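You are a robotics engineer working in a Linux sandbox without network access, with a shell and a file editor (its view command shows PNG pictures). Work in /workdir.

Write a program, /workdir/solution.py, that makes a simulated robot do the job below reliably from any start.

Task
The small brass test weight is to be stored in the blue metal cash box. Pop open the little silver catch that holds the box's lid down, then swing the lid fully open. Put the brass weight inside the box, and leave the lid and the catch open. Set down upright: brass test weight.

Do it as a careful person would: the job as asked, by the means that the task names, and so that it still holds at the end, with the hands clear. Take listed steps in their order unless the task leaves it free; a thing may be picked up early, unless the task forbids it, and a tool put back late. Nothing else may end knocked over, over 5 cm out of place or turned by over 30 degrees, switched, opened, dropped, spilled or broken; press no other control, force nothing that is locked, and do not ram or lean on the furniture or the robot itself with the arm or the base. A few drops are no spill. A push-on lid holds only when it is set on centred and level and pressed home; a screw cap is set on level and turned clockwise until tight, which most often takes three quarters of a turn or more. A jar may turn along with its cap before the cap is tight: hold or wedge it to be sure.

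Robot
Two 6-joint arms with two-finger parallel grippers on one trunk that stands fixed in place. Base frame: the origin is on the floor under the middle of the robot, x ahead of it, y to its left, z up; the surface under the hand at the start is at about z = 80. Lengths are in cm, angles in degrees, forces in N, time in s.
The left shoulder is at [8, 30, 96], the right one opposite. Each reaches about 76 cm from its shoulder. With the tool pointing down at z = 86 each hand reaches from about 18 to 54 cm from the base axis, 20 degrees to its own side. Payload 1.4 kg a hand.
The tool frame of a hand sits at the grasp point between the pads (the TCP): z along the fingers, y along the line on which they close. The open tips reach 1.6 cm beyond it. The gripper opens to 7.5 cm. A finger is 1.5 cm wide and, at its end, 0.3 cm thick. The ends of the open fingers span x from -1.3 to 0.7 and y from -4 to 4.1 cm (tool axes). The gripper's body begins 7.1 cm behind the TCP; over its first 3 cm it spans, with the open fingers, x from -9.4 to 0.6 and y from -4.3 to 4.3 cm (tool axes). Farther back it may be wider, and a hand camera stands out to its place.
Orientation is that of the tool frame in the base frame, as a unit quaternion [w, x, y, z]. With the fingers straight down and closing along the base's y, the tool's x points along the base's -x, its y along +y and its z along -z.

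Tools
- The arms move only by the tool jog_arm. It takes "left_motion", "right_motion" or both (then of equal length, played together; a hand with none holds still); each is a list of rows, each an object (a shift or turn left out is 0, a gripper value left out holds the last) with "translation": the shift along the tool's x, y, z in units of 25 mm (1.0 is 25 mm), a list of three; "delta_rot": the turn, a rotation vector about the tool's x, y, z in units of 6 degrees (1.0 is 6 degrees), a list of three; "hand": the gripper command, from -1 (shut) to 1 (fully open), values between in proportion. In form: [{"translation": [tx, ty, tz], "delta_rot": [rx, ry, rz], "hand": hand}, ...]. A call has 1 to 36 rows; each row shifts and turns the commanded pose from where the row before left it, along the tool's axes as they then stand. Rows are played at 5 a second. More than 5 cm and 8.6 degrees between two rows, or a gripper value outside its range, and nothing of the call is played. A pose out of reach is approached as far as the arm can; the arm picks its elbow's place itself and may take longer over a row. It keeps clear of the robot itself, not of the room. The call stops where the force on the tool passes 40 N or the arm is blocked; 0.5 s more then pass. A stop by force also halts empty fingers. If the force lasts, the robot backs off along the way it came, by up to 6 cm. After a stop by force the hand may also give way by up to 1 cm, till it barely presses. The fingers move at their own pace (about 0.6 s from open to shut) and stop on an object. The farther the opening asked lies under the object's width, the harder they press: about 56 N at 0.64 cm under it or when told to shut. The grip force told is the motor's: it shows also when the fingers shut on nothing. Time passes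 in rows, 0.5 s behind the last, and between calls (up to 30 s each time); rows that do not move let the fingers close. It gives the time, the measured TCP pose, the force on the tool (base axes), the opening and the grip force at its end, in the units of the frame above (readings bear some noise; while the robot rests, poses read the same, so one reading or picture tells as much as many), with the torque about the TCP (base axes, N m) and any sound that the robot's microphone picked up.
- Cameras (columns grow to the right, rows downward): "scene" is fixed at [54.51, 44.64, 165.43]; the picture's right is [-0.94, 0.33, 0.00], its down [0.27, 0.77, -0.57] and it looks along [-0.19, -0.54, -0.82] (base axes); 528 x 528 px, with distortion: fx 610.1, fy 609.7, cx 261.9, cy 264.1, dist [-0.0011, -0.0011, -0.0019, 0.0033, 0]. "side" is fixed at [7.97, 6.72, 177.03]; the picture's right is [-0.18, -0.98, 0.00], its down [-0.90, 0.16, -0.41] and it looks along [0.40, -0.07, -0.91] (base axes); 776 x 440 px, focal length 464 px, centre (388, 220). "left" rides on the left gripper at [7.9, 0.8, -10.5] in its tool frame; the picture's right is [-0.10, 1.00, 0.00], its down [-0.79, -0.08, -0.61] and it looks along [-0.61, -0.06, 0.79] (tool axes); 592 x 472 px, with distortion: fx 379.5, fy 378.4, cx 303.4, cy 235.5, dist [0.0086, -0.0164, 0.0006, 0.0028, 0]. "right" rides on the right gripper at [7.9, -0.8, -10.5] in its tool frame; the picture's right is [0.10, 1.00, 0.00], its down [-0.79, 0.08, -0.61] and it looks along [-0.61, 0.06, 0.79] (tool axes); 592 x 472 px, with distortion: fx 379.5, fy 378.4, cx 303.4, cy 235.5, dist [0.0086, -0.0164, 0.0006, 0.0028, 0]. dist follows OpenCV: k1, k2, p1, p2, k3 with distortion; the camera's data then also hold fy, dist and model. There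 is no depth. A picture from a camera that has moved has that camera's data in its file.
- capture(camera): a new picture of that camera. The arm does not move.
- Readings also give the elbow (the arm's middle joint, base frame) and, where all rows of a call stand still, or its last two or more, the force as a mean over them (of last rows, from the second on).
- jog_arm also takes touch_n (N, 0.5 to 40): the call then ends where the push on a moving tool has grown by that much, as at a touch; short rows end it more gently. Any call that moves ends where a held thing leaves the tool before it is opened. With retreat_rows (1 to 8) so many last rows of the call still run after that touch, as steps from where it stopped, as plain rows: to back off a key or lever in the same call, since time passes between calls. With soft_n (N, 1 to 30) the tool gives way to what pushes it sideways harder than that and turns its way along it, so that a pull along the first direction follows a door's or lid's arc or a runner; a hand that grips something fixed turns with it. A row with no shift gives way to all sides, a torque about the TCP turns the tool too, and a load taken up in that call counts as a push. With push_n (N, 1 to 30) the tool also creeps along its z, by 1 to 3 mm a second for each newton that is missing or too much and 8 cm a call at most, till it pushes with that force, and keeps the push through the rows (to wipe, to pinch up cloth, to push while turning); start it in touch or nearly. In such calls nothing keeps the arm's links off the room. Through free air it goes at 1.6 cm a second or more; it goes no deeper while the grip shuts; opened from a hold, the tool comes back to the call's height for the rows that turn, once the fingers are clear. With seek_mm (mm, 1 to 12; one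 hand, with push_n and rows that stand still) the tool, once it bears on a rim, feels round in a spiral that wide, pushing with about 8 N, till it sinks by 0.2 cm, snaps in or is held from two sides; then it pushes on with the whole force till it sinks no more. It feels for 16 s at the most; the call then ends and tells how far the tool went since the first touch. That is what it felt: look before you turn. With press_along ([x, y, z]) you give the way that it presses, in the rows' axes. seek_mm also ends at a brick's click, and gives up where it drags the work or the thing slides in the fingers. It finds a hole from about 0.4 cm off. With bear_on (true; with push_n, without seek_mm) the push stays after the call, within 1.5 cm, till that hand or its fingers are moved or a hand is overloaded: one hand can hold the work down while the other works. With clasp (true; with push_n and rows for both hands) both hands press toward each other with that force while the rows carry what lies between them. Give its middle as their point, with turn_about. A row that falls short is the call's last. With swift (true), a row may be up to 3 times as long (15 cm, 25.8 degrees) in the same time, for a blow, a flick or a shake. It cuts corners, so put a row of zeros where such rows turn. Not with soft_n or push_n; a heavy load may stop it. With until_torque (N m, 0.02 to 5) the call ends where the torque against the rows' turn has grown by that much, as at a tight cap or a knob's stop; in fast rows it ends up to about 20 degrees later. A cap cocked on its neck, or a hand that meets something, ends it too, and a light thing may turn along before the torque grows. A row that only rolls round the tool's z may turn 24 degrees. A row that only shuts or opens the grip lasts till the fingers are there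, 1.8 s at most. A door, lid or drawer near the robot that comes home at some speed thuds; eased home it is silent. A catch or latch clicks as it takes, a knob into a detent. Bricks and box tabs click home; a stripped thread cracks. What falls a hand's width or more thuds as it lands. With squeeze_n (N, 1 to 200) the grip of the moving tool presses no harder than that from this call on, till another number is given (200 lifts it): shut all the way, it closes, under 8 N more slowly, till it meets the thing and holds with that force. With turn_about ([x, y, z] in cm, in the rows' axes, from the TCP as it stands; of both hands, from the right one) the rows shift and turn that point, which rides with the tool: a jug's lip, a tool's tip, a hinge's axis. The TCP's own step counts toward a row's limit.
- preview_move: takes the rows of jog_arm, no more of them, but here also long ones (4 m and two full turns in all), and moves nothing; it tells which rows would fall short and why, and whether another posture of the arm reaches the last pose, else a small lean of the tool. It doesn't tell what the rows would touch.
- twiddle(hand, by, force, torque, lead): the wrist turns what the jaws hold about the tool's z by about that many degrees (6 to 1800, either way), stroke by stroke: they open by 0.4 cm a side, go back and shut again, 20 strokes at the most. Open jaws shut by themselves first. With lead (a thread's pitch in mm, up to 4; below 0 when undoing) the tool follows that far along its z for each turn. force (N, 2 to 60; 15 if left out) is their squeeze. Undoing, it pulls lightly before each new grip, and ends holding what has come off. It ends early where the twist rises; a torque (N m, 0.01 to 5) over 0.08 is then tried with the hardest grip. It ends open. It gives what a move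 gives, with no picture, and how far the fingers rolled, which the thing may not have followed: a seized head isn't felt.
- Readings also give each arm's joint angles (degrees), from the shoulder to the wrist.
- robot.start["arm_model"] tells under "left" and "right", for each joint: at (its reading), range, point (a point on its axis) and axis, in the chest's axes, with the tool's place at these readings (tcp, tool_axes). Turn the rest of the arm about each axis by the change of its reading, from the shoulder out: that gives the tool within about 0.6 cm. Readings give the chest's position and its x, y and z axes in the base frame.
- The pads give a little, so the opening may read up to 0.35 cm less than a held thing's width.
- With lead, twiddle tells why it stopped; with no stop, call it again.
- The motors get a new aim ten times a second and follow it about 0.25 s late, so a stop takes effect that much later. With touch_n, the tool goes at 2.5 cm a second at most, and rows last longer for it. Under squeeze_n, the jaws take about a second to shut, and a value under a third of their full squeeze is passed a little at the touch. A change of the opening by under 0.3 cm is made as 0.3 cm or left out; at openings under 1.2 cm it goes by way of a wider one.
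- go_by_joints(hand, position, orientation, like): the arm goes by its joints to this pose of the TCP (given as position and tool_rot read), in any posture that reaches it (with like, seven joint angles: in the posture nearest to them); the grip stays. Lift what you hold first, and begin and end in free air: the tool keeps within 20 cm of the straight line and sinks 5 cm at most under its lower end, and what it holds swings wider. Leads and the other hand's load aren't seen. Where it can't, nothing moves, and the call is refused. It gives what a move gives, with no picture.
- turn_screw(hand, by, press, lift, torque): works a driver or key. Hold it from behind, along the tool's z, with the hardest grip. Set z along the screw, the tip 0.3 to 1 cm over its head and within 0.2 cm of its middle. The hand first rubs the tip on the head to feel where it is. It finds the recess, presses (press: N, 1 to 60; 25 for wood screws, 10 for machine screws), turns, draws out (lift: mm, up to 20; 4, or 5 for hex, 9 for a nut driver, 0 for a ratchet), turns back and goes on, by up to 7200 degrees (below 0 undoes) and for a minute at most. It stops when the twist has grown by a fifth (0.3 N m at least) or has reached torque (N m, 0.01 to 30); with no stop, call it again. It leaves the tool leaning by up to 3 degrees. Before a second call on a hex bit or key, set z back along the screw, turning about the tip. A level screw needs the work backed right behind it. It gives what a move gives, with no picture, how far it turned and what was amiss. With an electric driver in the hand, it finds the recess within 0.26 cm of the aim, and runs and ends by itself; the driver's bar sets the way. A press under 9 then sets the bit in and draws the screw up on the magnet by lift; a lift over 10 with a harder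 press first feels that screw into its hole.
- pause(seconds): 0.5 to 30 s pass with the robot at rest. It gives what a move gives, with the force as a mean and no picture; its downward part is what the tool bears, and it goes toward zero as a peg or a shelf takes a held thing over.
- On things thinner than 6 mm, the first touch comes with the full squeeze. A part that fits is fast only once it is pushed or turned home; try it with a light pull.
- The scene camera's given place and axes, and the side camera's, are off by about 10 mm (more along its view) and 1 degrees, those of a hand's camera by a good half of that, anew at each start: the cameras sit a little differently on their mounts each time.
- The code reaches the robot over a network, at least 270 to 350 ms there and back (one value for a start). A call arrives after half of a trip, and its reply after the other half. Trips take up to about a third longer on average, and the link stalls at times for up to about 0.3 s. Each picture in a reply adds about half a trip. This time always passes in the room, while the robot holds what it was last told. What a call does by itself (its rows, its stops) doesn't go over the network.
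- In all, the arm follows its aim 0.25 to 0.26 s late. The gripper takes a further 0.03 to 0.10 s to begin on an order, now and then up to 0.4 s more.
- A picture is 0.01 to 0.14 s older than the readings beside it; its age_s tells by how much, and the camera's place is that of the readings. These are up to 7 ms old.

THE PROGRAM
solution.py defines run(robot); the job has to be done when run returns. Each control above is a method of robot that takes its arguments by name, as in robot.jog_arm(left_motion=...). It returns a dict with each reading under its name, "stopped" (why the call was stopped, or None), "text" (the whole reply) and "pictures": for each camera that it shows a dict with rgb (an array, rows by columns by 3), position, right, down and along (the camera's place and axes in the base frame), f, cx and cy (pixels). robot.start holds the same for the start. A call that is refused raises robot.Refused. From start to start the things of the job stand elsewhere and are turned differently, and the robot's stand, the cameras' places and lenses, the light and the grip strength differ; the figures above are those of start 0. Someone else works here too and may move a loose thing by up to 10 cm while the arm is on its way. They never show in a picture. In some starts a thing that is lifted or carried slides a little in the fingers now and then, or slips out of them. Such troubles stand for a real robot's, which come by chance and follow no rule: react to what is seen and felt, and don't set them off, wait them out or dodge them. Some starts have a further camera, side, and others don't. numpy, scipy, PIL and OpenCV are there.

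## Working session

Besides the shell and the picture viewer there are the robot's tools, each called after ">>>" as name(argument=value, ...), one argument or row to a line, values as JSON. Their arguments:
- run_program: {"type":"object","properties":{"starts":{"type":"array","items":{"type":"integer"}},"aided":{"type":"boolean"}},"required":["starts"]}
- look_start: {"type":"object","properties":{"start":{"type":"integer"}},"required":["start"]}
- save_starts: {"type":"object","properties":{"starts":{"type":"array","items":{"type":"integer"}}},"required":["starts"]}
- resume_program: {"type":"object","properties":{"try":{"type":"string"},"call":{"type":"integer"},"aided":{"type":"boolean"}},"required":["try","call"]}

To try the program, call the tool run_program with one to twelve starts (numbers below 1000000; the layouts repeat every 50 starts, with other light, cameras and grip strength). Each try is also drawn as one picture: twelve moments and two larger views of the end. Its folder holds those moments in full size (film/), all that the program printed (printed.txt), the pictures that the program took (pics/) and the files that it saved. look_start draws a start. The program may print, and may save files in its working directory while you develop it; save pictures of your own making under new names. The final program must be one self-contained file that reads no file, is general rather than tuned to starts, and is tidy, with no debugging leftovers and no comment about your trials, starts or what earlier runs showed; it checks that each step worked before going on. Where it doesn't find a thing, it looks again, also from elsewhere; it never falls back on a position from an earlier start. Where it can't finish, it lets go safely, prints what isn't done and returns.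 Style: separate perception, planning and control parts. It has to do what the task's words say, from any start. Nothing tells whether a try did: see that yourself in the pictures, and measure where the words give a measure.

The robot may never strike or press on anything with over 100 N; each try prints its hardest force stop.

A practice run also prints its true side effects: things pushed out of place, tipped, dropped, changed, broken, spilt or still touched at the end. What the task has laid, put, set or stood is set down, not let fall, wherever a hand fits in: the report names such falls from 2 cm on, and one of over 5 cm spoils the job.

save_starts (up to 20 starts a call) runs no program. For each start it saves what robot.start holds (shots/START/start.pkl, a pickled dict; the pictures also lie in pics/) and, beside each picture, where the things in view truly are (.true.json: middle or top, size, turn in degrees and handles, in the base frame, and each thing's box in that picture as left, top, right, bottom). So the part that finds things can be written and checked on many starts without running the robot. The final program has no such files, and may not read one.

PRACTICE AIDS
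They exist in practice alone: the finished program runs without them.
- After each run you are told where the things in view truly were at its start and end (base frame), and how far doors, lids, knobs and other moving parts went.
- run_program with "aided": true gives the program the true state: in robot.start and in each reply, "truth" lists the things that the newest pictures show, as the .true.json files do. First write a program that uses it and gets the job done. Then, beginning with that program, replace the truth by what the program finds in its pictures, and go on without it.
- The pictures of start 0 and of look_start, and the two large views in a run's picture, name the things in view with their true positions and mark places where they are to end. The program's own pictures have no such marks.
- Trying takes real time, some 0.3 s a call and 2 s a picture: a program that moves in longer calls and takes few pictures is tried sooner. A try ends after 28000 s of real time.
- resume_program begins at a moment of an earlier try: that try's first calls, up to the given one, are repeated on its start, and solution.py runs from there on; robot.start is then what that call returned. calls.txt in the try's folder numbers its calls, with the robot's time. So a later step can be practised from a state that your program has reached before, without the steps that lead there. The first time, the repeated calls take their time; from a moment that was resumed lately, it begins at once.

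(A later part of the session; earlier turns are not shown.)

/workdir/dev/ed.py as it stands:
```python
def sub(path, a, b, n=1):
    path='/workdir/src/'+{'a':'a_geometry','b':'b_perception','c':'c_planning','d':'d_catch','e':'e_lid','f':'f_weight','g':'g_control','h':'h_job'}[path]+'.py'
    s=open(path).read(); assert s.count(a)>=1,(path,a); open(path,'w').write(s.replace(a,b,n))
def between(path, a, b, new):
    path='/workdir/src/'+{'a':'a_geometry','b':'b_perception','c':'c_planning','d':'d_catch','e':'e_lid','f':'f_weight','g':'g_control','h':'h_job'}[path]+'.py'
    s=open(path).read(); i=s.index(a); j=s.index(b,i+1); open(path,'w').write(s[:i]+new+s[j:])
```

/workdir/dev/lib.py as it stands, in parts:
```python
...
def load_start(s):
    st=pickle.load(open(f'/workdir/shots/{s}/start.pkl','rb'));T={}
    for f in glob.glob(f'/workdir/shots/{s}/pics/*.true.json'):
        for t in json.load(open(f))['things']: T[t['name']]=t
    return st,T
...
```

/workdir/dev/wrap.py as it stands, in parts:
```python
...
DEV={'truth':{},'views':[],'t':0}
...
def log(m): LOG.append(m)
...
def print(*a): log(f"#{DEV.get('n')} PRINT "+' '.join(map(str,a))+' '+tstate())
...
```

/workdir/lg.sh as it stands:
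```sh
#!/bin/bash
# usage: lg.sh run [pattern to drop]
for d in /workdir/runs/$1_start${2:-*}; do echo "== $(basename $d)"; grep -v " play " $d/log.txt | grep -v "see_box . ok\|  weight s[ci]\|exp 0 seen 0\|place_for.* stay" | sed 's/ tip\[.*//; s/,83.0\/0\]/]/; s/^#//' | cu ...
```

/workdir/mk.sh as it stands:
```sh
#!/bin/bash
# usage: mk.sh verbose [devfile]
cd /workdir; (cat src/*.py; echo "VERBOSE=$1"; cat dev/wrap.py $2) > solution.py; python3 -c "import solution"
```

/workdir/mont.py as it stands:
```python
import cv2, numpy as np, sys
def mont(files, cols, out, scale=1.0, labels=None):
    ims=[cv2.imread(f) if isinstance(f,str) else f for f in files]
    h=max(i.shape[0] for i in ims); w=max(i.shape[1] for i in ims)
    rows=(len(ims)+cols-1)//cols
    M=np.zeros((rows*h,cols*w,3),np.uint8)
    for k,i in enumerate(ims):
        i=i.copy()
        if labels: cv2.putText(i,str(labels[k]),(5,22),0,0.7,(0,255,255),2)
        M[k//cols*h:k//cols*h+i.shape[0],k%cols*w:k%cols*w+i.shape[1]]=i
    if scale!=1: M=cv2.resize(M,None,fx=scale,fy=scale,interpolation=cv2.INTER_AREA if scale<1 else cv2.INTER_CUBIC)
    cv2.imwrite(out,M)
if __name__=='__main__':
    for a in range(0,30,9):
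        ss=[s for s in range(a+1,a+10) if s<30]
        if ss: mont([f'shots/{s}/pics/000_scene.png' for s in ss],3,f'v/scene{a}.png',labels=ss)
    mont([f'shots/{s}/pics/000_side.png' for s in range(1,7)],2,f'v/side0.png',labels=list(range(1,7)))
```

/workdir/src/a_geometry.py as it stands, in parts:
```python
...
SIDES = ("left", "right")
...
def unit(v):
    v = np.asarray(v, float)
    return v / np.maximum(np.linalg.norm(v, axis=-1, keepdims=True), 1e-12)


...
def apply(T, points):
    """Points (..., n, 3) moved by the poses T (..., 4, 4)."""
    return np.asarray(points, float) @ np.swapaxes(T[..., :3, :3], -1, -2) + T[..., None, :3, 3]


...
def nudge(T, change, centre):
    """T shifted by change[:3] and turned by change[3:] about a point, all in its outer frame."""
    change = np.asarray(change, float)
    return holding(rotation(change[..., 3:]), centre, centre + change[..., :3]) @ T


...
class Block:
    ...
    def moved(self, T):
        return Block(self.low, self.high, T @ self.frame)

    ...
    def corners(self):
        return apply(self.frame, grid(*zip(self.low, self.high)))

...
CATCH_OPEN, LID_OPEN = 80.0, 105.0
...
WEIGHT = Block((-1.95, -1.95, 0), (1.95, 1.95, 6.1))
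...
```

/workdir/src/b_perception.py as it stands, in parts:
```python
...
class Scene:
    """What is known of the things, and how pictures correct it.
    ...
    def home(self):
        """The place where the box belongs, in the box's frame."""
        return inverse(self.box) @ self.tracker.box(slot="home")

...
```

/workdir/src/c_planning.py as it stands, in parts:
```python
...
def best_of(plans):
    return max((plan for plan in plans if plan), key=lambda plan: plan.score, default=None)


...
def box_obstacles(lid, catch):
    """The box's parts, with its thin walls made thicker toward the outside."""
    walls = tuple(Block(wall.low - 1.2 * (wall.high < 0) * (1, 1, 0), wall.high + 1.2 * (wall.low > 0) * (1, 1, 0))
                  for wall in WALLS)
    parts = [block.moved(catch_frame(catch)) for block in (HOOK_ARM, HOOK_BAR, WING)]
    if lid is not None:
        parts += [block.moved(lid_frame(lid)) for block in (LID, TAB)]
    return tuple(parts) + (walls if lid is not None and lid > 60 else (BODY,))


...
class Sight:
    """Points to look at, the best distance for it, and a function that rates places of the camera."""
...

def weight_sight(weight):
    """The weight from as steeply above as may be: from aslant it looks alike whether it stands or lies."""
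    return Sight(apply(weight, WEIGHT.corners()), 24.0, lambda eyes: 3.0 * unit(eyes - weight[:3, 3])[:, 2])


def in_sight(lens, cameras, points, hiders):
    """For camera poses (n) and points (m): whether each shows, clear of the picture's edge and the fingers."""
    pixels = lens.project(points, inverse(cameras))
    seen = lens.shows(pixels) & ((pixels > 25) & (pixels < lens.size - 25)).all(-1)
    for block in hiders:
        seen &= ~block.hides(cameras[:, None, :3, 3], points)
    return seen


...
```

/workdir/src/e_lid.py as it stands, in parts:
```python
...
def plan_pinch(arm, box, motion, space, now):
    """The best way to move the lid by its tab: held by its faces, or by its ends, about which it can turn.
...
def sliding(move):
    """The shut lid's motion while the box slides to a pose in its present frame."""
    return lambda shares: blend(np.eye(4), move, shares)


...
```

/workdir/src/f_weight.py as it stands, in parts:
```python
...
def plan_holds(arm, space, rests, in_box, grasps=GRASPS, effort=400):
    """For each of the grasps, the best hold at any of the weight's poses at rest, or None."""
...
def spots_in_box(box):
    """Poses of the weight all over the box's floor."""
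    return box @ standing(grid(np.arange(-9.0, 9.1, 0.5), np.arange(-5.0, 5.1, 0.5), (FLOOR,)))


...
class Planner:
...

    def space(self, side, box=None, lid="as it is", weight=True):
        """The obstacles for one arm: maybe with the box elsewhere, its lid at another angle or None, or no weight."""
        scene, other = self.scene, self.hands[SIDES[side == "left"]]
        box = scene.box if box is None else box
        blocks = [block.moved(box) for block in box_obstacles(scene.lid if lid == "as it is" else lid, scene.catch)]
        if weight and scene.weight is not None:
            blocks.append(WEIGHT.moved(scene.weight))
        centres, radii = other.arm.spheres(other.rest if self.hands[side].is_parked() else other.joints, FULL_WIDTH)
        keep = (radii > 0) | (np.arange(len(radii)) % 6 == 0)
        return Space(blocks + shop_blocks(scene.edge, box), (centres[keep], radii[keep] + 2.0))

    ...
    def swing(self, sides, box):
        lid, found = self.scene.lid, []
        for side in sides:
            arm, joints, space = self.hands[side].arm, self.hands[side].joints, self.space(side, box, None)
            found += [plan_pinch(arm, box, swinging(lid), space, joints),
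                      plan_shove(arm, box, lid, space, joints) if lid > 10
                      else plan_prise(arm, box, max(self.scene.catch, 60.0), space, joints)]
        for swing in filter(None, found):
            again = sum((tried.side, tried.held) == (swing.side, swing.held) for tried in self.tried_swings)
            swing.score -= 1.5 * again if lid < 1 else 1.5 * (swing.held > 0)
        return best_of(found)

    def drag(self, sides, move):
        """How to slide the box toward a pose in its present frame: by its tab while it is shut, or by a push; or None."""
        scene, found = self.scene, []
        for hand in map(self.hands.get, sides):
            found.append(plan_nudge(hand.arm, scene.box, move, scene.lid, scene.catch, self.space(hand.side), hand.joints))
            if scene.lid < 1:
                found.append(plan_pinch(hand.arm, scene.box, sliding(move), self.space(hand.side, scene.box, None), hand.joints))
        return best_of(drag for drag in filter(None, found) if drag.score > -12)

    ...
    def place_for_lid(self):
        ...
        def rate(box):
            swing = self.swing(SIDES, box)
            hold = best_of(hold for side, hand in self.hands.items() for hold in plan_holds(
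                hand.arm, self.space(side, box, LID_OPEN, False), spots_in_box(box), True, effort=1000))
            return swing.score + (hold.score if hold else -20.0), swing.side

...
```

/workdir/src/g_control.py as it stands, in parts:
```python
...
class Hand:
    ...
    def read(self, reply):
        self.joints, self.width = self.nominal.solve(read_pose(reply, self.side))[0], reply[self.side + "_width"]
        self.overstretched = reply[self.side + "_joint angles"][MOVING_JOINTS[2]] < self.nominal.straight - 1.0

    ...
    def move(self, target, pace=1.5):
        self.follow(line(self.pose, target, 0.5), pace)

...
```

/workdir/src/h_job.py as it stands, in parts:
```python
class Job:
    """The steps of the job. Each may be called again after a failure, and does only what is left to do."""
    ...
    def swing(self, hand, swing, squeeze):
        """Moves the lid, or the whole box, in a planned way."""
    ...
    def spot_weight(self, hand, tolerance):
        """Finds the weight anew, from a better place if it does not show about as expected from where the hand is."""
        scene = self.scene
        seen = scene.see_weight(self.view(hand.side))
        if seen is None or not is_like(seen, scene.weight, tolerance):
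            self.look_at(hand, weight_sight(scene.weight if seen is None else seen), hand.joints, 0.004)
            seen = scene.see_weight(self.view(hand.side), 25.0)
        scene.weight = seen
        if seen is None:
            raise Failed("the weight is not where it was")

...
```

```bash
cd /workdir/dev; cat > p2.py <<'EOF'
from ed import *
between('c','def weight_sight(','def in_sight(','''def weight_sight(weights):
    """Poses of the weight from as steeply above as may be: from aslant it looks alike whether it stands or lies."""
    points = apply(np.array(weights), WEIGHT.corners()).reshape(-1, 3)
    return Sight(points, 24.0, lambda eyes: 3.0 * unit(eyes - points.mean(0))[:, 2])


''')
sub('h','''weight_sight(scene.weight if seen is None else seen)''','''weight_sight([T for T in (scene.weight, seen) if T is not None])''')
sub('c','''    """The box's parts, with its thin walls made thicker toward the outside."""''','''    """The box's parts, with its thin walls made thicker toward the outside; with no lid angle, the lid is left out."""''')
between('f','    def space(self','        if weight and','''    def space(self, side, box=None, parts=None, weight=True):
        """The obstacles for one arm: maybe with the box elsewhere, with other parts of it, or without the weight."""
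        scene, other = self.scene, self.hands[SIDES[side == "left"]]
        box = scene.box if box is None else box
        blocks = [block.moved(box) for block in parts or box_obstacles(scene.lid, scene.catch)]
''')
sub('f','''        lid, found = self.scene.lid, []
        for side in sides:
            arm, joints, space = self.hands[side].arm, self.hands[side].joints, self.space(side, box, None)''','''        lid, lidless, found = self.scene.lid, box_obstacles(None, self.scene.catch), []
        for side in sides:
            arm, joints, space = self.hands[side].arm, self.hands[side].joints, self.space(side, box, lidless)''')
sub('f','''                found.append(plan_pinch(hand.arm, scene.box, sliding(move), self.space(hand.side, scene.box, None), hand.joints))''','''                space = self.space(hand.side, parts=box_obstacles(None, scene.catch))
                found.append(plan_pinch(hand.arm, scene.box, sliding(move), space, hand.joints))''')
sub('f','''            swing = self.swing(SIDES, box)
            hold = best_of(hold for side, hand in self.hands.items() for hold in plan_holds(
                hand.arm, self.space(side, box, LID_OPEN, False), spots_in_box(box), True, effort=1000))''','''            swing, opened = self.swing(SIDES, box), box_obstacles(LID_OPEN, self.scene.catch)
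            hold = best_of(hold for side, hand in self.hands.items() for hold in plan_holds(
                hand.arm, self.space(side, box, opened, False), spots_in_box(box), True, effort=1000))''')
EOF
python3 p2.py; cat > drop.py <<'EOF'
# dev only: makes the fingers lose the weight once, to test the recovery
_hs=Job.has_slid
DEV['looks']=0
def _hs2(self,hand):
    DEV['looks']+=1
    mode=int(abs(DEV['truth']['float box catch']['pivot'][0]*10))%2 if 'mode' not in DEV else DEV['mode']
    DEV['mode']=mode
    if DEV['looks']==1+mode:
        log(f'INDUCED DROP mode {mode}')
        T=hand.pose
        hand.move(nudge(T,np.r_[0,0,-2.0*(mode==0),50*T[:3,1]*np.sign(hand.grasp[0,2])*np.sign(hand.grasp[1,1])],T[:3,3]),1.5)
        self.robot.jog_arm(**{hand.side+'_motion':[{'hand':0.6}]*2})
        hand.read(self.robot.jog_arm(**{hand.side+'_motion':[{'hand':-1}]*6}))
    return _hs(self,hand)
Job.has_slid=_hs2
EOF
cd ..; ./mk.sh 2 dev/drop.py; python3 - <<'EOF'
import sys; sys.path.insert(0,'/workdir/dev')
from lib import *
for s in (2,7,20,21,28,35,23,1,5,11):
    st,T=load_start(s);print(s,int(abs(T['float box catch']['pivot'][0]*10))%2)
EOF
```

```text
2 0
7 0
20 0
21 1
28 1
35 1
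23 0
1 1
5 1
11 0
```

>>> run_program(
  starts=[30,52,57,70,71,78,85,73],
  aided=true,
)

```text
start 30: the program ran to its end; ended at 680 s after 314 calls; force stops 0; side effects: none; picture: runs/025_start30/film.png
truly, at the start (base frame, cm): float box catch middle [56.3, -16.9, 85.5], turned to 0.0 degrees (shut 0.0, open 80.0); float box lid middle [49.5, -22.5, 87.9], turned to -0.0 degrees (shut 0.0, open 105.0); brass test weight middle [54.0, 12.1, 83.0], turned -164.0 degrees; float box middle [49.5, -22.8, 83.7], turned 133.0 degrees; print key middle [71.5, 33.0, 85.8], slid to -0.0 (shut 0.0, open 0.4); scale power switch middle [73.8, 25.8, 85.8], turned to -9.0 degrees (shut 9.0, open -9.0); label printer middle [74.6, 17.1, 83.6], turned -90.0 degrees; label roll lid middle [79.5, 17.1, 87.6], turned to -0.0 degrees (shut 0.0, open 105.0)
truly, at the end (base frame, cm): float box catch middle [55.8, -17.2, 84.7], turned to 74.8 degrees (shut 0.0, open 80.0); float box lid middle [41.3, -29.7, 95.8], turned to 105.0 degrees (shut 0.0, open 105.0); brass test weight middle [49.9, -24.9, 83.3], turned 139.0 degrees; float box top [48.8, -22.8, 80.3], turned 134.0 degrees; float box middle [48.8, -22.8, 83.7], turned 134.0 degrees
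truly, parts that move: float box catch turns from 0 (shut) to 80 (open) degrees: 0 at the start, 0 to 74.8 on the way, 74.8 at the end; float box lid turns from 0 (shut) to 105 (open) degrees: -0 at the start, -0 to 105 on the way, 105 at the end; print key slides from 0 (shut) to 4 (open) mm: -0 at the start, -0 to -0 on the way, -0 at the end; scale power switch turns from 9 (shut) to -9 (open) degrees: -9 at the start, -9 to -9 on the way, -9 at the end; label roll lid turns from 0 (shut) to 105 (open) degrees: -0 at the start, -0 to -0 on the way, -0 at the end; onion key slides from 0 (shut) to 4 (open) mm: -0 at the start, -0 to -0 on the way, -0 at the end; lime key slides from 0 (shut) to 4 (open) mm: -0 at the start, -0 to -0 on the way, -0 at the end; dial scale needle turns from -45 (shut) to 390 (open) degrees: 0.2 at the start, 0.2 to 0.2 on the way, 0.2 at the end

start 52: the program ran to its end; ended at 394 s after 187 calls; force stops 0; side effects: none; picture: runs/025_start52/film.png
truly, at the start (base frame, cm): float box catch middle [33.7, -7.1, 85.5], turned to 0.0 degrees (shut 0.0, open 80.0); float box lid middle [41.8, -10.3, 87.9], turned to -0.0 degrees (shut 0.0, open 105.0); brass test weight middle [54.4, 11.5, 83.0], turned 96.0 degrees; float box middle [42.1, -10.2, 83.7], turned -108.0 degrees; scale power switch middle [68.8, 30.8, 85.8], turned to -9.0 degrees (shut 9.0, open -9.0); label printer middle [69.6, 22.1, 83.6], turned -90.0 degrees; lime key middle [66.5, 49.0, 85.8], slid to -0.0 (shut 0.0, open 0.4); label roll lid middle [74.5, 22.1, 87.6], turned to -0.0 degrees (shut 0.0, open 105.0); avocado key middle [66.5, 53.6, 85.8], slid to -0.0 (shut 0.0, open 0.4); cucumber key middle [70.9, 49.0, 85.8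], slid to -0.0 (shut 0.0, open 0.4); tomato key middle [70.9, 53.6, 85.8], slid to -0.0 (shut 0.0, open 0.4); bruised tomato middle [75.5, 4.8, 83.0], turned -90.0 degrees; price scale middle [79.8, 42.0, 96.7], turned -90.0 degrees
truly, at the end (base frame, cm): float box catch middle [34.5, -8.8, 84.7], turned to 80.0 degrees (shut 0.0, open 80.0); float box lid middle [52.9, -14.2, 95.8], turned to 105.0 degrees (shut 0.0, open 105.0); brass test weight middle [40.9, -8.6, 83.3], turned 167.0 degrees; float box top [43.0, -11.6, 80.3], turned -104.0 degrees; float box middle [43.0, -11.6, 83.7], turned -104.0 degrees; scale power switch middle [68.8, 30.8, 85.8], turned to -9.0 degrees (shut 9.0, open -9.0)
truly, parts that move: float box catch turns from 0 (shut) to 80 (open) degrees: 0 at the start, 0 to 80 on the way, 80 at the end; float box lid turns from 0 (shut) to 105 (open) degrees: -0 at the start, -0 to 105 on the way, 105 at the end; scale power switch turns from 9 (shut) to -9 (open) degrees: -9 at the start, -9 to -9 on the way, -9 at the end; lime key slides from 0 (shut) to 4 (open) mm: -0 at the start, -0 to -0 on the way, -0 at the end; label roll lid turns from 0 (shut) to 105 (open) degrees: -0 at the start, -0 to -0 on the way, -0 at the end; avocado key slides from 0 (shut) to 4 (open) mm: -0 at the start, -0 to -0 on the way, -0 at the end; cucumber key slides from 0 (shut) to 4 (open) mm: -0 at the start, -0 to -0 on the way, -0 at the end; tomato key slides from 0 (shut) to 4 (open) mm: -0 at the start, -0 to -0 on the way, -0 at the end

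start 57: the program ran to its end; ended at 1415 s after 553 calls; force stops 0; side effects: test weight tipped; test weight on the floor; test weight was dropped, not set down; picture: runs/025_start57/film.png
truly, at the start (base frame, cm): float box catch middle [46.5, -23.7, 85.5], turned to 0.0 degrees (shut 0.0, open 80.0); float box lid middle [52.1, -17.0, 87.9], turned to -0.0 degrees (shut 0.0, open 105.0); brass test weight middle [42.8, 17.9, 83.0], turned -161.0 degrees; float box middle [52.1, -16.7, 83.7], turned -37.0 degrees; print key middle [76.5, 38.0, 85.8], slid to -0.0 (shut 0.0, open 0.4); scale power switch middle [78.8, 30.8, 85.8], turned to -9.0 degrees (shut 9.0, open -9.0); onion key middle [76.5, 44.4, 85.8], slid to -0.0 (shut 0.0, open 0.4); label printer middle [79.6, 22.1, 83.6], turned -90.0 degrees; lime key middle [76.5, 49.0, 85.8], slid to -0.0 (shut 0.0, open 0.4); tare key middle [80.9, 39.0, 85.8], slid to -0.0 (shut 0.0, open 0.4); chilli key middle [80.9, 44.4, 85.8], slid to -0.0 (shut 0.0, open 0.4); avocado key middle [76.5, 53.6, 85.8], slid to -0.0 (shut 0.0, open 0.4)
truly, at the end (base frame, cm): float box catch middle [46.1, -23.4, 84.7], turned to 80.0 degrees (shut 0.0, open 80.0); float box lid middle [58.4, -8.6, 95.8], turned to 105.0 degrees (shut 0.0, open 105.0); brass test weight middle [34.5, 0.4, 1.9], turned 165.0 degrees; float box top [52.1, -16.6, 80.3], turned -37.0 degrees; float box middle [52.1, -16.6, 83.7], turned -37.0 degrees
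truly, parts that move: float box catch turns from 0 (shut) to 80 (open) degrees: 0 at the start, 0 to 80 on the way, 80 at the end; float box lid turns from 0 (shut) to 105 (open) degrees: -0 at the start, -0 to 105 on the way, 105 at the end; print key slides from 0 (shut) to 4 (open) mm: -0 at the start, -0 to -0 on the way, -0 at the end; scale power switch turns from 9 (shut) to -9 (open) degrees: -9 at the start, -9 to -9 on the way, -9 at the end; onion key slides from 0 (shut) to 4 (open) mm: -0 at the start, -0 to -0 on the way, -0 at the end; lime key slides from 0 (shut) to 4 (open) mm: -0 at the start, -0 to -0 on the way, -0 at the end; tare key slides from 0 (shut) to 4 (open) mm: -0 at the start, -0 to -0 on the way, -0 at the end; chilli key slides from 0 (shut) to 4 (open) mm: -0 at the start, -0 to -0 on the way, -0 at the end

start 70: the program ran to its end; ended at 281 s after 154 calls; force stops 0; side effects: none; picture: runs/025_start70/film.png
truly, at the start (base frame, cm): float box catch middle [37.6, -0.1, 85.5], turned to 0.0 degrees (shut 0.0, open 80.0); float box lid middle [46.1, -2.2, 87.9], turned to -0.0 degrees (shut 0.0, open 105.0); brass test weight middle [46.6, 21.4, 83.0], turned 145.0 degrees; float box middle [46.4, -2.0, 83.7], turned -101.0 degrees; scale power switch middle [68.8, 35.8, 85.8], turned to -9.0 degrees (shut 9.0, open -9.0); print key middle [66.5, 43.0, 85.8], slid to -0.0 (shut 0.0, open 0.4); label printer middle [69.6, 27.1, 83.6], turned -90.0 degrees; onion key middle [66.5, 49.4, 85.8], slid to -0.0 (shut 0.0, open 0.4); tare key middle [70.9, 44.0, 85.8], slid to -0.0 (shut 0.0, open 0.4); label roll lid middle [74.5, 27.1, 87.6], turned to -0.0 degrees (shut 0.0, open 105.0); lime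 key middle [66.5, 54.0, 85.8], slid to -0.0 (shut 0.0, open 0.4); chilli key middle [70.9, 49.4, 85.8], slid to -0.0 (shut 0.0, open 0.4); avocado key middle [66.5, 58.6, 85.8], slid to -0.0 (shut 0.0, open 0.4); cucumber key middle [70.9, 54.0, 85.8], slid to -0.0 (shut 0.0, open 0.4); bruised tomato middle [75.5, 9.8, 83.0], turned -90.0 degrees; tomato key middle [70.9, 58.6, 85.8], slid to -0.0 (shut 0.0, open 0.4)
truly, at the end (base frame, cm): float box catch middle [38.2, 0.8, 84.7], turned to 79.7 degrees (shut 0.0, open 80.0); float box lid middle [56.8, -4.1, 95.8], turned to 105.0 degrees (shut 0.0, open 105.0); brass test weight middle [44.5, -8.3, 83.3], turned -168.0 degrees; float box top [46.9, -1.8, 80.3], turned -102.0 degrees; print key middle [66.5, 43.0, 85.8], slid to -0.0 (shut 0.0, open 0.4); onion key middle [66.5, 49.4, 85.8], slid to -0.0 (shut 0.0, open 0.4); lime key middle [66.5, 54.0, 85.8], slid to -0.0 (shut 0.0, open 0.4); scale power switch middle [68.8, 35.8, 85.8], turned to -9.0 degrees (shut 9.0, open -9.0); avocado key middle [66.5, 58.6, 85.8], slid to -0.0 (shut 0.0, open 0.4)
truly, parts that move: float box catch turns from 0 (shut) to 80 (open) degrees: 0 at the start, 0 to 80 on the way, 79.7 at the end; float box lid turns from 0 (shut) to 105 (open) degrees: -0 at the start, -0 to 105 on the way, 105 at the end; scale power switch turns from 9 (shut) to -9 (open) degrees: -9 at the start, -9 to -9 on the way, -9 at the end; print key slides from 0 (shut) to 4 (open) mm: -0 at the start, -0 to -0 on the way, -0 at the end; onion key slides from 0 (shut) to 4 (open) mm: -0 at the start, -0 to -0 on the way, -0 at the end; tare key slides from 0 (shut) to 4 (open) mm: -0 at the start, -0 to -0 on the way, -0 at the end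; label roll lid turns from 0 (shut) to 105 (open) degrees: -0 at the start, -0 to -0 on the way, -0 at the end; lime key slides from 0 (shut) to 4 (open) mm: -0 at the start, -0 to -0 on the way, -0 at the end

start 71: the program ran to its end; ended at 365 s after 168 calls; force stops 0; side effects: none; picture: runs/025_start71/film.png
truly, at the start (base frame, cm): float box catch middle [60.6, -1.7, 85.5], turned to 0.0 degrees (shut 0.0, open 80.0); float box lid middle [56.1, -9.3, 87.9], turned to -0.0 degrees (shut 0.0, open 105.0); brass test weight middle [50.9, 16.6, 83.0], turned 163.0 degrees; float box middle [56.2, -9.6, 83.7], turned 152.0 degrees; print key middle [71.5, 38.0, 85.8], slid to -0.0 (shut 0.0, open 0.4); scale power switch middle [73.8, 30.8, 85.8], turned to -9.0 degrees (shut 9.0, open -9.0); onion key middle [71.5, 44.4, 85.8], slid to -0.0 (shut 0.0, open 0.4); label printer middle [74.6, 22.1, 83.6], turned -90.0 degrees; lime key middle [71.5, 49.0, 85.8], slid to -0.0 (shut 0.0, open 0.4); tare key middle [75.9, 39.0, 85.8], slid to -0.0 (shut 0.0, open 0.4); chilli key middle [75.9, 44.4, 85.8], slid to -0.0 (shut 0.0, open 0.4); avocado key middle [71.5, 53.6, 85.8], slid to -0.0 (shut 0.0, open 0.4); label roll lid middle [79.5, 22.1, 87.6], turned to -0.0 degrees (shut 0.0, open 105.0); cucumber key middle [75.9, 49.0, 85.8], slid to -0.0 (shut 0.0, open 0.4); tomato key middle [75.9, 53.6, 85.8], slid to -0.0 (shut 0.0, open 0.4)
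truly, at the end (base frame, cm): float box catch middle [60.6, -1.8, 84.7], turned to 80.0 degrees (shut 0.0, open 80.0); float box lid middle [51.0, -18.5, 95.8], turned to 105.0 degrees (shut 0.0, open 105.0); brass test weight middle [55.7, -10.0, 83.3], turned -133.0 degrees; float box top [55.8, -9.5, 80.3], turned 153.0 degrees
truly, parts that move: float box catch turns from 0 (shut) to 80 (open) degrees: 0 at the start, 0 to 80 on the way, 80 at the end; float box lid turns from 0 (shut) to 105 (open) degrees: -0 at the start, -0 to 105 on the way, 105 at the end; print key slides from 0 (shut) to 4 (open) mm: -0 at the start, -0 to -0 on the way, -0 at the end; scale power switch turns from 9 (shut) to -9 (open) degrees: -9 at the start, -9 to -9 on the way, -9 at the end; onion key slides from 0 (shut) to 4 (open) mm: -0 at the start, -0 to -0 on the way, -0 at the end; lime key slides from 0 (shut) to 4 (open) mm: -0 at the start, -0 to -0 on the way, -0 at the end; tare key slides from 0 (shut) to 4 (open) mm: -0 at the start, -0 to -0 on the way, -0 at the end; chilli key slides from 0 (shut) to 4 (open) mm: -0 at the start, -0 to -0 on the way, -0 at the end

start 78: the program ran to its end; ended at 397 s after 206 calls; force stops 0; side effects: none; picture: runs/025_start78/film.png
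truly, at the start (base frame, cm): float box catch middle [34.2, -10.7, 85.5], turned to 0.0 degrees (shut 0.0, open 80.0); float box lid middle [42.8, -9.1, 87.9], turned to -0.0 degrees (shut 0.0, open 105.0); brass test weight middle [40.0, 12.6, 83.0], turned 77.0 degrees; float box middle [43.0, -8.8, 83.7], turned -76.0 degrees; print key middle [66.5, 38.0, 85.8], slid to -0.0 (shut 0.0, open 0.4); scale power switch middle [68.8, 30.8, 85.8], turned to -9.0 degrees (shut 9.0, open -9.0); onion key middle [66.5, 44.4, 85.8], slid to -0.0 (shut 0.0, open 0.4); label printer middle [69.6, 22.1, 83.6], turned -90.0 degrees; label roll lid middle [74.5, 22.1, 87.6], turned to -0.0 degrees (shut 0.0, open 105.0); bruised tomato middle [75.5, 4.8, 83.0], turned -90.0 degrees; price scale middle [79.8, 42.0, 96.7], turned -90.0 degrees
truly, at the end (base frame, cm): float box catch middle [35.9, -9.0, 84.7], turned to 80.0 degrees (shut 0.0, open 80.0); float box lid middle [54.9, -6.5, 95.8], turned to 105.0 degrees (shut 0.0, open 105.0); brass test weight middle [45.7, -12.7, 83.3], turned -132.0 degrees; float box top [44.9, -8.1, 80.3], turned -80.0 degrees; onion key middle [66.5, 44.4, 85.8], slid to -0.0 (shut 0.0, open 0.4); print key middle [66.5, 38.0, 85.8], slid to -0.0 (shut 0.0, open 0.4); float box middle [44.9, -8.1, 83.7], turned -80.0 degrees
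truly, parts that move: float box catch turns from 0 (shut) to 80 (open) degrees: 0 at the start, 0 to 80 on the way, 80 at the end; float box lid turns from 0 (shut) to 105 (open) degrees: -0 at the start, -0 to 105 on the way, 105 at the end; print key slides from 0 (shut) to 4 (open) mm: -0 at the start, -0 to -0 on the way, -0 at the end; scale power switch turns from 9 (shut) to -9 (open) degrees: -9 at the start, -9 to -9 on the way, -9 at the end; onion key slides from 0 (shut) to 4 (open) mm: -0 at the start, -0 to -0 on the way, -0 at the end; label roll lid turns from 0 (shut) to 105 (open) degrees: -0 at the start, -0 to -0 on the way, -0 at the end; tare key slides from 0 (shut) to 4 (open) mm: -0 at the start, -0 to -0 on the way, -0 at the end; lime key slides from 0 (shut) to 4 (open) mm: -0 at the start, -0 to -0 on the way, -0 at the end

start 85: the program ran to its end; ended at 501 s after 256 calls; force stops 0; side effects: none; picture: runs/025_start85/film.png
truly, at the start (base frame, cm): float box catch middle [46.9, -6.2, 85.5], turned to 0.0 degrees (shut 0.0, open 80.0); float box lid middle [53.1, -12.4, 87.9], turned to -0.0 degrees (shut 0.0, open 105.0); brass test weight middle [50.8, 13.8, 83.0], turned 146.0 degrees; float box middle [53.4, -12.4, 83.7], turned -132.0 degrees; print key middle [66.5, 38.0, 85.8], slid to -0.0 (shut 0.0, open 0.4); scale power switch middle [68.8, 30.8, 85.8], turned to -9.0 degrees (shut 9.0, open -9.0); onion key middle [66.5, 44.4, 85.8], slid to -0.0 (shut 0.0, open 0.4); label printer middle [69.6, 22.1, 83.6], turned -90.0 degrees; tare key middle [70.9, 39.0, 85.8], slid to -0.0 (shut 0.0, open 0.4); lime key middle [66.5, 49.0, 85.8], slid to -0.0 (shut 0.0, open 0.4); chilli key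 middle [70.9, 44.4, 85.8], slid to -0.0 (shut 0.0, open 0.4); label roll lid middle [74.5, 22.1, 87.6], turned to -0.0 degrees (shut 0.0, open 105.0); avocado key middle [66.5, 53.6, 85.8], slid to -0.0 (shut 0.0, open 0.4); cucumber key middle [70.9, 49.0, 85.8], slid to -0.0 (shut 0.0, open 0.4); tomato key middle [70.9, 53.6, 85.8], slid to -0.0 (shut 0.0, open 0.4); price scale middle [79.8, 42.0, 96.7], turned -90.0 degrees
truly, at the end (base frame, cm): float box catch middle [48.4, -6.4, 84.7], turned to 80.0 degrees (shut 0.0, open 80.0); float box lid middle [61.8, -20.1, 95.8], turned to 105.0 degrees (shut 0.0, open 105.0); brass test weight middle [51.1, -12.1, 83.3], turned -124.0 degrees; float box top [54.5, -13.0, 80.3], turned -133.0 degrees; onion key middle [66.5, 44.4, 85.8], slid to -0.0 (shut 0.0, open 0.4); print key middle [66.5, 38.0, 85.8], slid to -0.0 (shut 0.0, open 0.4); lime key middle [66.5, 49.0, 85.8], slid to -0.0 (shut 0.0, open 0.4); avocado key middle [66.5, 53.6, 85.8], slid to -0.0 (shut 0.0, open 0.4); float box middle [54.5, -13.0, 83.7], turned -133.0 degrees; scale power switch middle [68.8, 30.8, 85.8], turned to -9.0 degrees (shut 9.0, open -9.0)
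truly, parts that move: float box catch turns from 0 (shut) to 80 (open) degrees: 0 at the start, 0 to 80 on the way, 80 at the end; float box lid turns from 0 (shut) to 105 (open) degrees: -0 at the start, -0 to 105 on the way, 105 at the end; print key slides from 0 (shut) to 4 (open) mm: -0 at the start, -0 to -0 on the way, -0 at the end; scale power switch turns from 9 (shut) to -9 (open) degrees: -9 at the start, -9 to -9 on the way, -9 at the end; onion key slides from 0 (shut) to 4 (open) mm: -0 at the start, -0 to -0 on the way, -0 at the end; tare key slides from 0 (shut) to 4 (open) mm: -0 at the start, -0 to -0 on the way, -0 at the end; lime key slides from 0 (shut) to 4 (open) mm: -0 at the start, -0 to -0 on the way, -0 at the end; chilli key slides from 0 (shut) to 4 (open) mm: -0 at the start, -0 to -0 on the way, -0 at the end

start 73: the program ran to its end; ended at 400 s after 192 calls; force stops 0; side effects: none; picture: runs/025_start73/film.png
truly, at the start (base frame, cm): float box catch middle [50.6, -8.0, 85.5], turned to 0.0 degrees (shut 0.0, open 80.0); float box lid middle [47.6, -16.2, 87.9], turned to -0.0 degrees (shut 0.0, open 105.0); brass test weight middle [46.8, 11.3, 83.0], turned -8.0 degrees; float box middle [47.7, -16.5, 83.7], turned 163.0 degrees; print key middle [66.5, 33.0, 85.8], slid to -0.0 (shut 0.0, open 0.4); onion key middle [66.5, 39.4, 85.8], slid to -0.0 (shut 0.0, open 0.4); scale power switch middle [68.8, 25.8, 85.8], turned to -9.0 degrees (shut 9.0, open -9.0); lime key middle [66.5, 44.0, 85.8], slid to -0.0 (shut 0.0, open 0.4); tare key middle [70.9, 34.0, 85.8], slid to -0.0 (shut 0.0, open 0.4); label printer middle [69.6, 17.1, 83.6], turned -90.0 degrees; chilli key middle [70.9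, 39.4, 85.8], slid to -0.0 (shut 0.0, open 0.4); avocado key middle [66.5, 48.6, 85.8], slid to -0.0 (shut 0.0, open 0.4); cucumber key middle [70.9, 44.0, 85.8], slid to -0.0 (shut 0.0, open 0.4); tomato key middle [70.9, 48.6, 85.8], slid to -0.0 (shut 0.0, open 0.4); label roll lid middle [74.5, 17.1, 87.6], turned to -0.0 degrees (shut 0.0, open 105.0); price scale middle [79.8, 37.0, 96.7], turned -90.0 degrees
truly, at the end (base frame, cm): float box catch middle [51.1, -8.6, 84.7], turned to 80.0 degrees (shut 0.0, open 80.0); float box lid middle [44.5, -26.7, 95.8], turned to 105.0 degrees (shut 0.0, open 105.0); brass test weight middle [42.9, -15.4, 83.3], turned -91.0 degrees; float box top [47.7, -17.0, 80.3], turned 163.0 degrees; float box middle [47.7, -17.0, 83.7], turned 163.0 degrees; onion key middle [66.5, 39.4, 85.8], slid to -0.0 (shut 0.0, open 0.4); lime key middle [66.5, 44.0, 85.8], slid to -0.0 (shut 0.0, open 0.4); avocado key middle [66.5, 48.6, 85.8], slid to -0.0 (shut 0.0, open 0.4); print key middle [66.5, 33.0, 85.8], slid to -0.0 (shut 0.0, open 0.4)
truly, parts that move: float box catch turns from 0 (shut) to 80 (open) degrees: 0 at the start, 0 to 80 on the way, 80 at the end; float box lid turns from 0 (shut) to 105 (open) degrees: -0 at the start, -0 to 105 on the way, 105 at the end; print key slides from 0 (shut) to 4 (open) mm: -0 at the start, -0 to -0 on the way, -0 at the end; onion key slides from 0 (shut) to 4 (open) mm: -0 at the start, -0 to -0 on the way, -0 at the end; scale power switch turns from 9 (shut) to -9 (open) degrees: -9 at the start, -9 to -9 on the way, -9 at the end; lime key slides from 0 (shut) to 4 (open) mm: -0 at the start, -0 to -0 on the way, -0 at the end; tare key slides from 0 (shut) to 4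 (open) mm: -0 at the start, -0 to -0 on the way, -0 at the end; chilli key slides from 0 (shut) to 4 (open) mm: -0 at the start, -0 to -0 on the way, -0 at the end
```

```bash
cd /workdir; for s in 30 52 57 70 71 78 85 73; do ./lg.sh 025 $s | awk '/^==/{print} /INDUCED/{f=1} f' | grep -v "open_lid\|find_box True" | head -34; done
```

```text
== 025_start30
INDUCED DROP mode 1
131 PRINT A step failed: the weight has slipped out of the fingers. T[c74.8 l105.0 b48.8,-22.8,134.0 w40.6,4.3,81.9/90]
147  weight right 0.95 [40.92  4.57 81.5 ] up0
149  weight right 0.91 [40.66  4.32 81.58] up0
149 pick_up r p-12 -0.3 [40.02  3.66] w7.48 strain[0. 0. 0. 0. 0. 0.] T[c74.8 l105.0 b48.8,-22.8,134.0 w40.6,4.3,81.9/90]
153  weight left 0.93 [40.62  4.27 81.38] up0
155  weight left 0.92 [40.77  4.19 81.39] up0
168 pick_up l p-78 -2.1 [38.12  2.64] w3.81 strain[ 0.03 -1.44 -0.86  0.92 -1.31  0.16] T[c74.8 l105.0 b48.8,-22.8,134.0 w41.8,4.9,88.5/90]
169  load 0.93 shift[-0.16  0.01  0.35] turn[0.   0.52 0.  ] T[c74.8 l105.0 b48.8,-22.8,134.0 w41.8,4.9,88.5/90]
170 PRINT A step failed: the left arm was stopped: stopped in row 3 (left hand): the held thing left the tool; the commanded pose is now the measured 
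186  weight right 0.96 [38.86  6.48 81.48] up0
188  weight right 0.91 [38.66  6.06 81.55] up0
188 pick_up r p-12 -0.7 [37.85  5.51] w7.48 strain[0. 0. 0. 0. 0. 0.] T[c74.8 l105.0 b48.8,-22.8,134.0 w38.3,6.0,81.9/90]
192  weight left 0.95 [38.    5.72 81.54] up0
194  weight left 0.93 [38.49  5.85 81.41] up0
206 pick_up l p-72 -2.3 [36.06  4.45] w3.82 strain[-0.18 -1.33 -0.43  1.32 -1.67  0.06] T[c74.8 l105.0 b48.8,-22.8,134.0 w40.2,7.1,88.5/89]
207  load 0.94 shift[-0.76 -0.04  0.68] turn[-0.   -3.16 -0.  ] T[c74.8 l105.0 b48.8,-22.8,134.0 w40.2,7.1,88.5/89]
207 put_down l p-72 -0.8 [46.97 10.65] T[c74.8 l105.0 b48.8,-22.8,134.0 w40.2,7.1,88.5/89]
208  load 0.96 shift[-0.15 -0.06  0.18] turn[-0.   -0.75  0.  ] T[c74.8 l105.0 b48.8,-22.8,134.0 w40.2,7.1,88.5/89]
211  load 0.92 shift[-0.23 -0.04  0.3 ] turn[-0.   -0.88  0.  ] T[c74.8 l105.0 b48.8,-22.8,134.0 w38.9,11.5,90.1/93]
231  weight left 0.91 [40.4  14.08 81.99] up0
231 put_down l p-69 -0.0 [42.81 15.09] T[c74.8 l105.0 b48.8,-22.8,134.0 w40.2,14.1,81.9/90]
234  weight left 0.93 [40.72 14.23 81.39] up0
236  weight left 0.94 [40.71 14.18 81.69] up0
249 pick_up l p-48 -1.4 [42.65 16.15] w3.83 strain[ 0.07 -0.64 -0.89  0.45  4.15  0.08] T[c74.8 l105.0 b48.8,-22.8,134.0 w37.0,11.0,88.6/90]
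250  load 0.95 shift[-0.32  0.01  0.3 ] turn[-0.   -0.57  0.  ] T[c74.8 l105.0 b48.8,-22.8,134.0 w37.0,11.0,88.6/90]
254  load 0.95 shift[-0.24  0.    0.19] turn[-0.    0.84 -0.  ] T[c74.8 l105.0 b48.8,-22.8,134.0 w38.8,4.8,90.2/1]
271  weight left 0.91 [41.56 -1.05 82.51] up1
271 put_down l p-48 -1.6 [40.97 -0.25] T[c74.8 l105.0 b48.8,-22.8,134.0 w41.1,-0.2]
275  weight right 0.94 [41.11 -0.35 82.48] up1
277  weight right 0.93 [41.01 -0.35 82.54] up1
286 pick_up r p18 -0.6 [41.56 -1.05] w3.83 strain[ 0.06 -0.63 -0.28  0.52  2.67 -0.07] T[c74.8 l105.0 b48.8,-22.8,134.0 w39.8,1.5,90.0/0]
287  load 0.94 shift[-0.44  0.13 -0.23] turn[-0.   -1.27  0.  ] T[c74.8 l105.0 b48.8,-22.8,134.0 w39.8,1.5,90.0/0]
== 025_start52
INDUCED DROP mode 0
132 PRINT A step failed: the weight has slipped out of the fingers. T[c80.0 l105.0 b43.0,-11.6,-104.0 w46.6,10.4]
148  weight left 0.92 [45.28  9.73 82.53] up1
150  weight left 0.94 [45.53  9.97 82.82] up1
161 pick_up l p-18 -1.1 [46.49 10.68] w3.84 strain[-0.07 -1.66 -1.   -0.78 -0.04  0.16] T[c80.0 l105.0 b43.0,-11.6,-104.0 w47.3,12.3,89.8/1]
162  load 0.98 shift[ 0.23  0.01 -0.05] turn[0.   1.58 0.  ] T[c80.0 l105.0 b43.0,-11.6,-104.0 w47.3,12.3,89.8/1]
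166  load 0.96 shift[0.01 0.03 0.29] turn[-0.    4.15  0.  ] T[c80.0 l105.0 b43.0,-11.6,-104.0 w39.9,-8.0,93.5/1]
184  weight left 0.87 [40.43 -8.9  82.81] up1
184 put_down l p-18 -0.4 [40.7 -8.7] T[c80.0 l105.0 b43.0,-11.6,-104.0 w40.9,-8.6,83.3/0]
187 PRINT The weight stands in the open box. T[c80.0 l105.0 b43.0,-11.6,-104.0 w40.9,-8.6,83.3/0]
END calls 187 t393.1 cpu128 real660 T[c80.0 l105.0 b43.0,-11.6,-104.0 w40.9,-8.6,83.3/0]
== 025_start57
INDUCED DROP mode 0
    heard: thud
142 PRINT A step failed: the weight has slipped out of the fingers. T[c80.0 l105.0 b52.1,-16.6,-37.0 w34.5,0.4,1.9/90]
154  weight left 0.00 None
156  weight left 0.00 None
158  weight left 0.00 None
162  weight right 0.00 None
164  weight right 0.00 None
166  weight right 0.00 None
167 PRINT A step failed: the weight was not found. T[c80.0 l105.0 b52.1,-16.6,-37.0 w34.5,0.4,1.9/90]
174  weight left 0.00 None
176  weight left 0.00 None
178  weight left 0.00 None
182  weight right 0.00 None
184  weight right 0.00 None
186  weight right 0.00 None
187 PRINT A step failed: the weight was not found. T[c80.0 l105.0 b52.1,-16.6,-37.0 w34.5,0.4,1.9/90]
194  weight left 0.00 None
196  weight left 0.00 None
198  weight left 0.00 None
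202  weight right 0.00 None
204  weight right 0.00 None
206  weight right 0.00 None
207 PRINT A step failed: the weight was not found. T[c80.0 l105.0 b52.1,-16.6,-37.0 w34.5,0.4,1.9/90]
219  weight left 0.00 None
221  weight left 0.00 None
223  weight left 0.00 None
227  weight right 0.00 None
229  weight right 0.00 None
231  weight right 0.00 None
232 PRINT A step failed: the weight was not found. T[c80.0 l105.0 b52.1,-16.6,-37.0 w34.5,0.4,1.9/90]
244  weight left 0.00 None
246  weight left 0.00 None
== 025_start70
INDUCED DROP mode 1
126  load 0.73 shift[-0.02  0.01  0.96] turn[  0.   -29.33   0.  ] T[c79.7 l105.0 b46.9,-1.8,-102.0 w41.3,-2.8,83.7/15]
126 put_down l p-6 -0.3 [42.83 -2.69] T[c79.7 l105.0 b46.9,-1.8,-102.0 w41.3,-2.8,83.7/15]
127  load 0.73 shift[-0.02  0.01  0.96] turn[  0.   -29.33   0.  ] T[c79.7 l105.0 b46.9,-1.8,-102.0 w41.3,-2.8,83.7/15]
131  load 0.84 shift[0.1  0.02 1.03] turn[  0.   -28.92  -0.  ] T[c79.7 l105.0 b46.9,-1.8,-102.0 w44.1,1.7,91.8/17]
131 put_down l p-6 -0.3 [44.16  1.54] T[c79.7 l105.0 b46.9,-1.8,-102.0 w44.1,1.7,91.8/17]
132  load 0.95 shift[-0.23  0.    0.33] turn[-0.   -1.59 -0.  ] T[c79.7 l105.0 b46.9,-1.8,-102.0 w44.1,1.7,91.8/17]
136  load 0.94 shift[ 0.52 -0.03  0.16] turn[-0.   10.39 -0.  ] T[c79.7 l105.0 b46.9,-1.8,-102.0 w45.6,-5.2,92.7/26]
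151  weight left 0.97 [44.63 -8.76 82.99] up1
151 put_down l p23 -2.0 [44.76 -7.3 ] T[c79.7 l105.0 b46.9,-1.8,-102.0 w44.5,-8.3,83.3/0]
154 PRINT The weight stands in the open box. T[c79.7 l105.0 b46.9,-1.8,-102.0 w44.5,-8.3,83.3/0]
END calls 154 t279.3 cpu77 real454 T[c79.7 l105.0 b46.9,-1.8,-102.0 w44.5,-8.3,83.3/0]
== 025_start71
INDUCED DROP mode 1
116 PRINT A step failed: the weight has slipped out of the fingers. T[c80.0 l105.0 b55.7,-9.7,153.0 w40.6,-0.7]
134  weight right 0.95 [38.99  0.28 82.84] up1
136  weight right 0.95 [38.83  0.31 83.14] up1
144 pick_up r p6 -0.3 [40.69 -1.23] w3.84 strain[-0.06 -1.88 -1.06 -0.08  1.67  0.21] T[c80.0 l105.0 b55.7,-9.7,153.0 w39.8,-0.3,89.6/1]
145  load 0.96 shift[ 0.03  0.07 -0.19] turn[ 0.    1.61 -0.  ] T[c80.0 l105.0 b55.7,-9.7,153.0 w39.8,-0.3,89.6/1]
149  load 0.94 shift[-0.47  0.02 -0.04] turn[ 0.   -6.24 -0.  ] T[c80.0 l105.0 b55.7,-9.7,153.0 w55.5,-11.7,93.2/13]
165  weight right 0.95 [54.71 -9.01 83.2 ] up1
165 put_down r p6 -1.3 [ 54.76 -10.7 ] T[c80.0 l105.0 b55.8,-9.5,153.0 w55.7,-10.0,83.3/0]
168 PRINT The weight stands in the open box. T[c80.0 l105.0 b55.8,-9.5,153.0 w55.7,-10.0,83.3/0]
END calls 168 t363.8 cpu121 real577 T[c80.0 l105.0 b55.8,-9.5,153.0 w55.7,-10.0,83.3/0]
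== 025_start78
INDUCED DROP mode 1
152 PRINT A step failed: the weight has slipped out of the fingers. T[c80.0 l105.0 b44.9,-8.1,-80.0 w38.8,-6.3,83.3/0]
169  weight right 0.90 [38.86 -6.69 82.96] up1
171  weight right 0.80 [39.   -6.72 82.78] up1
179 pick_up r p-0 -18.0 [38.68 -6.88] w3.84 strain[ 0.03 -1.26 -1.2  -0.16 -0.25  0.1 ] T[c80.0 l105.0 b44.9,-8.1,-80.0 w38.2,-6.5,93.5/14]
180  load 0.97 shift[-0.33  0.04 -0.23] turn[ 0.    1.08 -0.  ] T[c80.0 l105.0 b44.9,-8.1,-80.0 w38.2,-6.5,93.5/14]
184  load 0.97 shift[-0.35  0.07 -0.21] turn[ 0.    1.47 -0.  ] T[c80.0 l105.0 b44.9,-8.1,-80.0 w45.6,-12.2,93.9/1]
203  weight right 0.91 [ 45.31 -12.86  82.72] up1
203 put_down r p-0 -1.3 [ 45.54 -13.08] T[c80.0 l105.0 b44.9,-8.1,-80.0 w45.7,-12.7,83.3/0]
206 PRINT The weight stands in the open box. T[c80.0 l105.0 b44.9,-8.1,-80.0 w45.7,-12.7,83.3/0]
END calls 206 t395.9 cpu130 real667 T[c80.0 l105.0 b44.9,-8.1,-80.0 w45.7,-12.7,83.3/0]
== 025_start85
INDUCED DROP mode 1
172 PRINT A step failed: the weight has slipped out of the fingers. T[c80.0 l105.0 b54.5,-13.0,-133.0 w36.1,0.8,81.9/90]
188  weight right 0.82 [35.04  0.33 82.4 ] up0
190  weight right 0.74 [34.94 -0.68 82.41] up0
199 pick_up r p42 -4.1 [37.07  3.85] w3.85 strain[ 0.01 -1.13 -1.34 -4.09 -1.16  0.  ] T[c80.0 l105.0 b54.5,-13.0,-133.0 w34.3,-3.7,89.3/93]
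200  load 0.90 shift[-0.92  0.16  0.72] turn[-0.   -4.43 -0.  ] T[c80.0 l105.0 b54.5,-13.0,-133.0 w34.3,-3.7,89.3/93]
200 put_down r p42 -0.3 [ 36.18 -25.93] T[c80.0 l105.0 b54.5,-13.0,-133.0 w34.3,-3.7,89.3/93]
201  load 0.95 shift[-0.45 -0.03  0.66] turn[ 0.    0.73 -0.  ] T[c80.0 l105.0 b54.5,-13.0,-133.0 w34.3,-3.7,89.3/92]
205  load 0.93 shift[-0.56 -0.02  0.69] turn[ 0.   -0.12 -0.  ] T[c80.0 l105.0 b54.5,-13.0,-133.0 w36.5,-35.8,88.7/5]
218  weight right 0.90 [ 36.2  -29.86  82.47] up1
218 put_down r p46 -0.2 [ 36.18 -30.43] T[c80.0 l105.0 b54.5,-13.0,-133.0 w36.9,-30.6]
221  weight right 0.95 [ 36.56 -30.31  82.51] up1
223  weight right 0.95 [ 36.57 -30.33  82.63] up1
230 pick_up r p-6 -1.0 [ 36.2  -29.86] w3.83 strain[-0.04 -1.04 -1.17  0.6   0.13 -0.08] T[c80.0 l105.0 b54.5,-13.0,-133.0 w36.1,-30.9,90.2/0]
231  load 0.97 shift[-0.11  0.01 -0.35] turn[ 0.    2.19 -0.  ] T[c80.0 l105.0 b54.5,-13.0,-133.0 w36.1,-30.9,90.2/0]
234 see_box r BAD s0.93 c0.40 d0.32 sur0.6 box[  54.23  -12.93 -132.87] lid105.0
235  load 0.93 shift[ 0.05 -0.04  0.04] turn[ 0.   -1.17 -0.  ] T[c80.0 l105.0 b54.5,-13.0,-133.0 w50.7,-12.2,93.5/2]
253  weight right 0.83 [ 51.21 -12.42  82.68] up1
253 put_down r p-6 -0.3 [ 50.67 -12.36] T[c80.0 l105.0 b54.5,-13.0,-133.0 w51.1,-12.1,83.3/0]
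256 PRINT The weight stands in the open box. T[c80.0 l105.0 b54.5,-13.0,-133.0 w51.1,-12.1,83.3/0]
END calls 256 t500.0 cpu164 real777 T[c80.0 l105.0 b54.5,-13.0,-133.0 w51.1,-12.1,83.3/0]
== 025_start73
INDUCED DROP mode 0
139 PRINT A step failed: the weight has slipped out of the fingers. T[c80.0 l105.0 b47.7,-17.0,163.0 w38.1,1.4]
155  weight right 0.94 [37.41  1.09 82.41] up1
157  weight right 0.96 [37.48  1.19 82.51] up1
167 pick_up r p-0 -0.0 [37.53  0.36] w3.82 strain[ 0.06 -0.54 -1.33  0.95  0.   -0.04] T[c80.0 l105.0 b47.7,-17.0,163.0 w37.3,0.5,89.5/0]
168  load 0.97 shift[ 0.47 -0.02  0.34] turn[ 0.    0.34 -0.  ] T[c80.0 l105.0 b47.7,-17.0,163.0 w37.3,0.5,89.5/0]
172  load 0.92 shift[-0.23  0.05  0.52] turn[ 0.   -8.75 -0.  ] T[c80.0 l105.0 b47.7,-17.0,163.0 w42.6,-15.8,93.6/1]
189  weight right 0.88 [ 43.14 -15.71  82.66] up1
189 put_down r p-0 -0.3 [ 43.25 -15.92] T[c80.0 l105.0 b47.7,-17.0,163.0 w42.9,-15.4,83.3/0]
192 PRINT The weight stands in the open box. T[c80.0 l105.0 b47.7,-17.0,163.0 w42.9,-15.4,83.3/0]
END calls 192 t399.1 cpu133 real690 T[c80.0 l105.0 b47.7,-17.0,163.0 w42.9,-15.4,83.3/0]
```

```bash
cd /workdir; cat > dev/stray.py <<'EOF'
# dev only: pretends that the box has strayed, and that the fixed cameras miss it once
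_rb=Job.restore_box
def _rb2(self):
    if not DEV.get('strayed'):
        DEV['strayed']=True
        k=int(abs(DEV['truth']['float box catch']['pivot'][0]*10))%4
        self.tracker.state[3:6]=self.tracker.state[:3]+[(-5,0,0),(3,4,10),(0,0,32),(0,-5,-15)][k]
        log(f'FAKE HOME {k} {home(self.scene)}')
    return _rb(self)
Job.restore_box=_rb2
_fb=Scene.find_box
def _fb2(self,views):
    if self.edge is None and views[0].name not in SIDES: return False
    return _fb(self,views)
Scene.find_box=_fb2
EOF
./mk.sh 2 dev/stray.py
```

```text
(no output)
```

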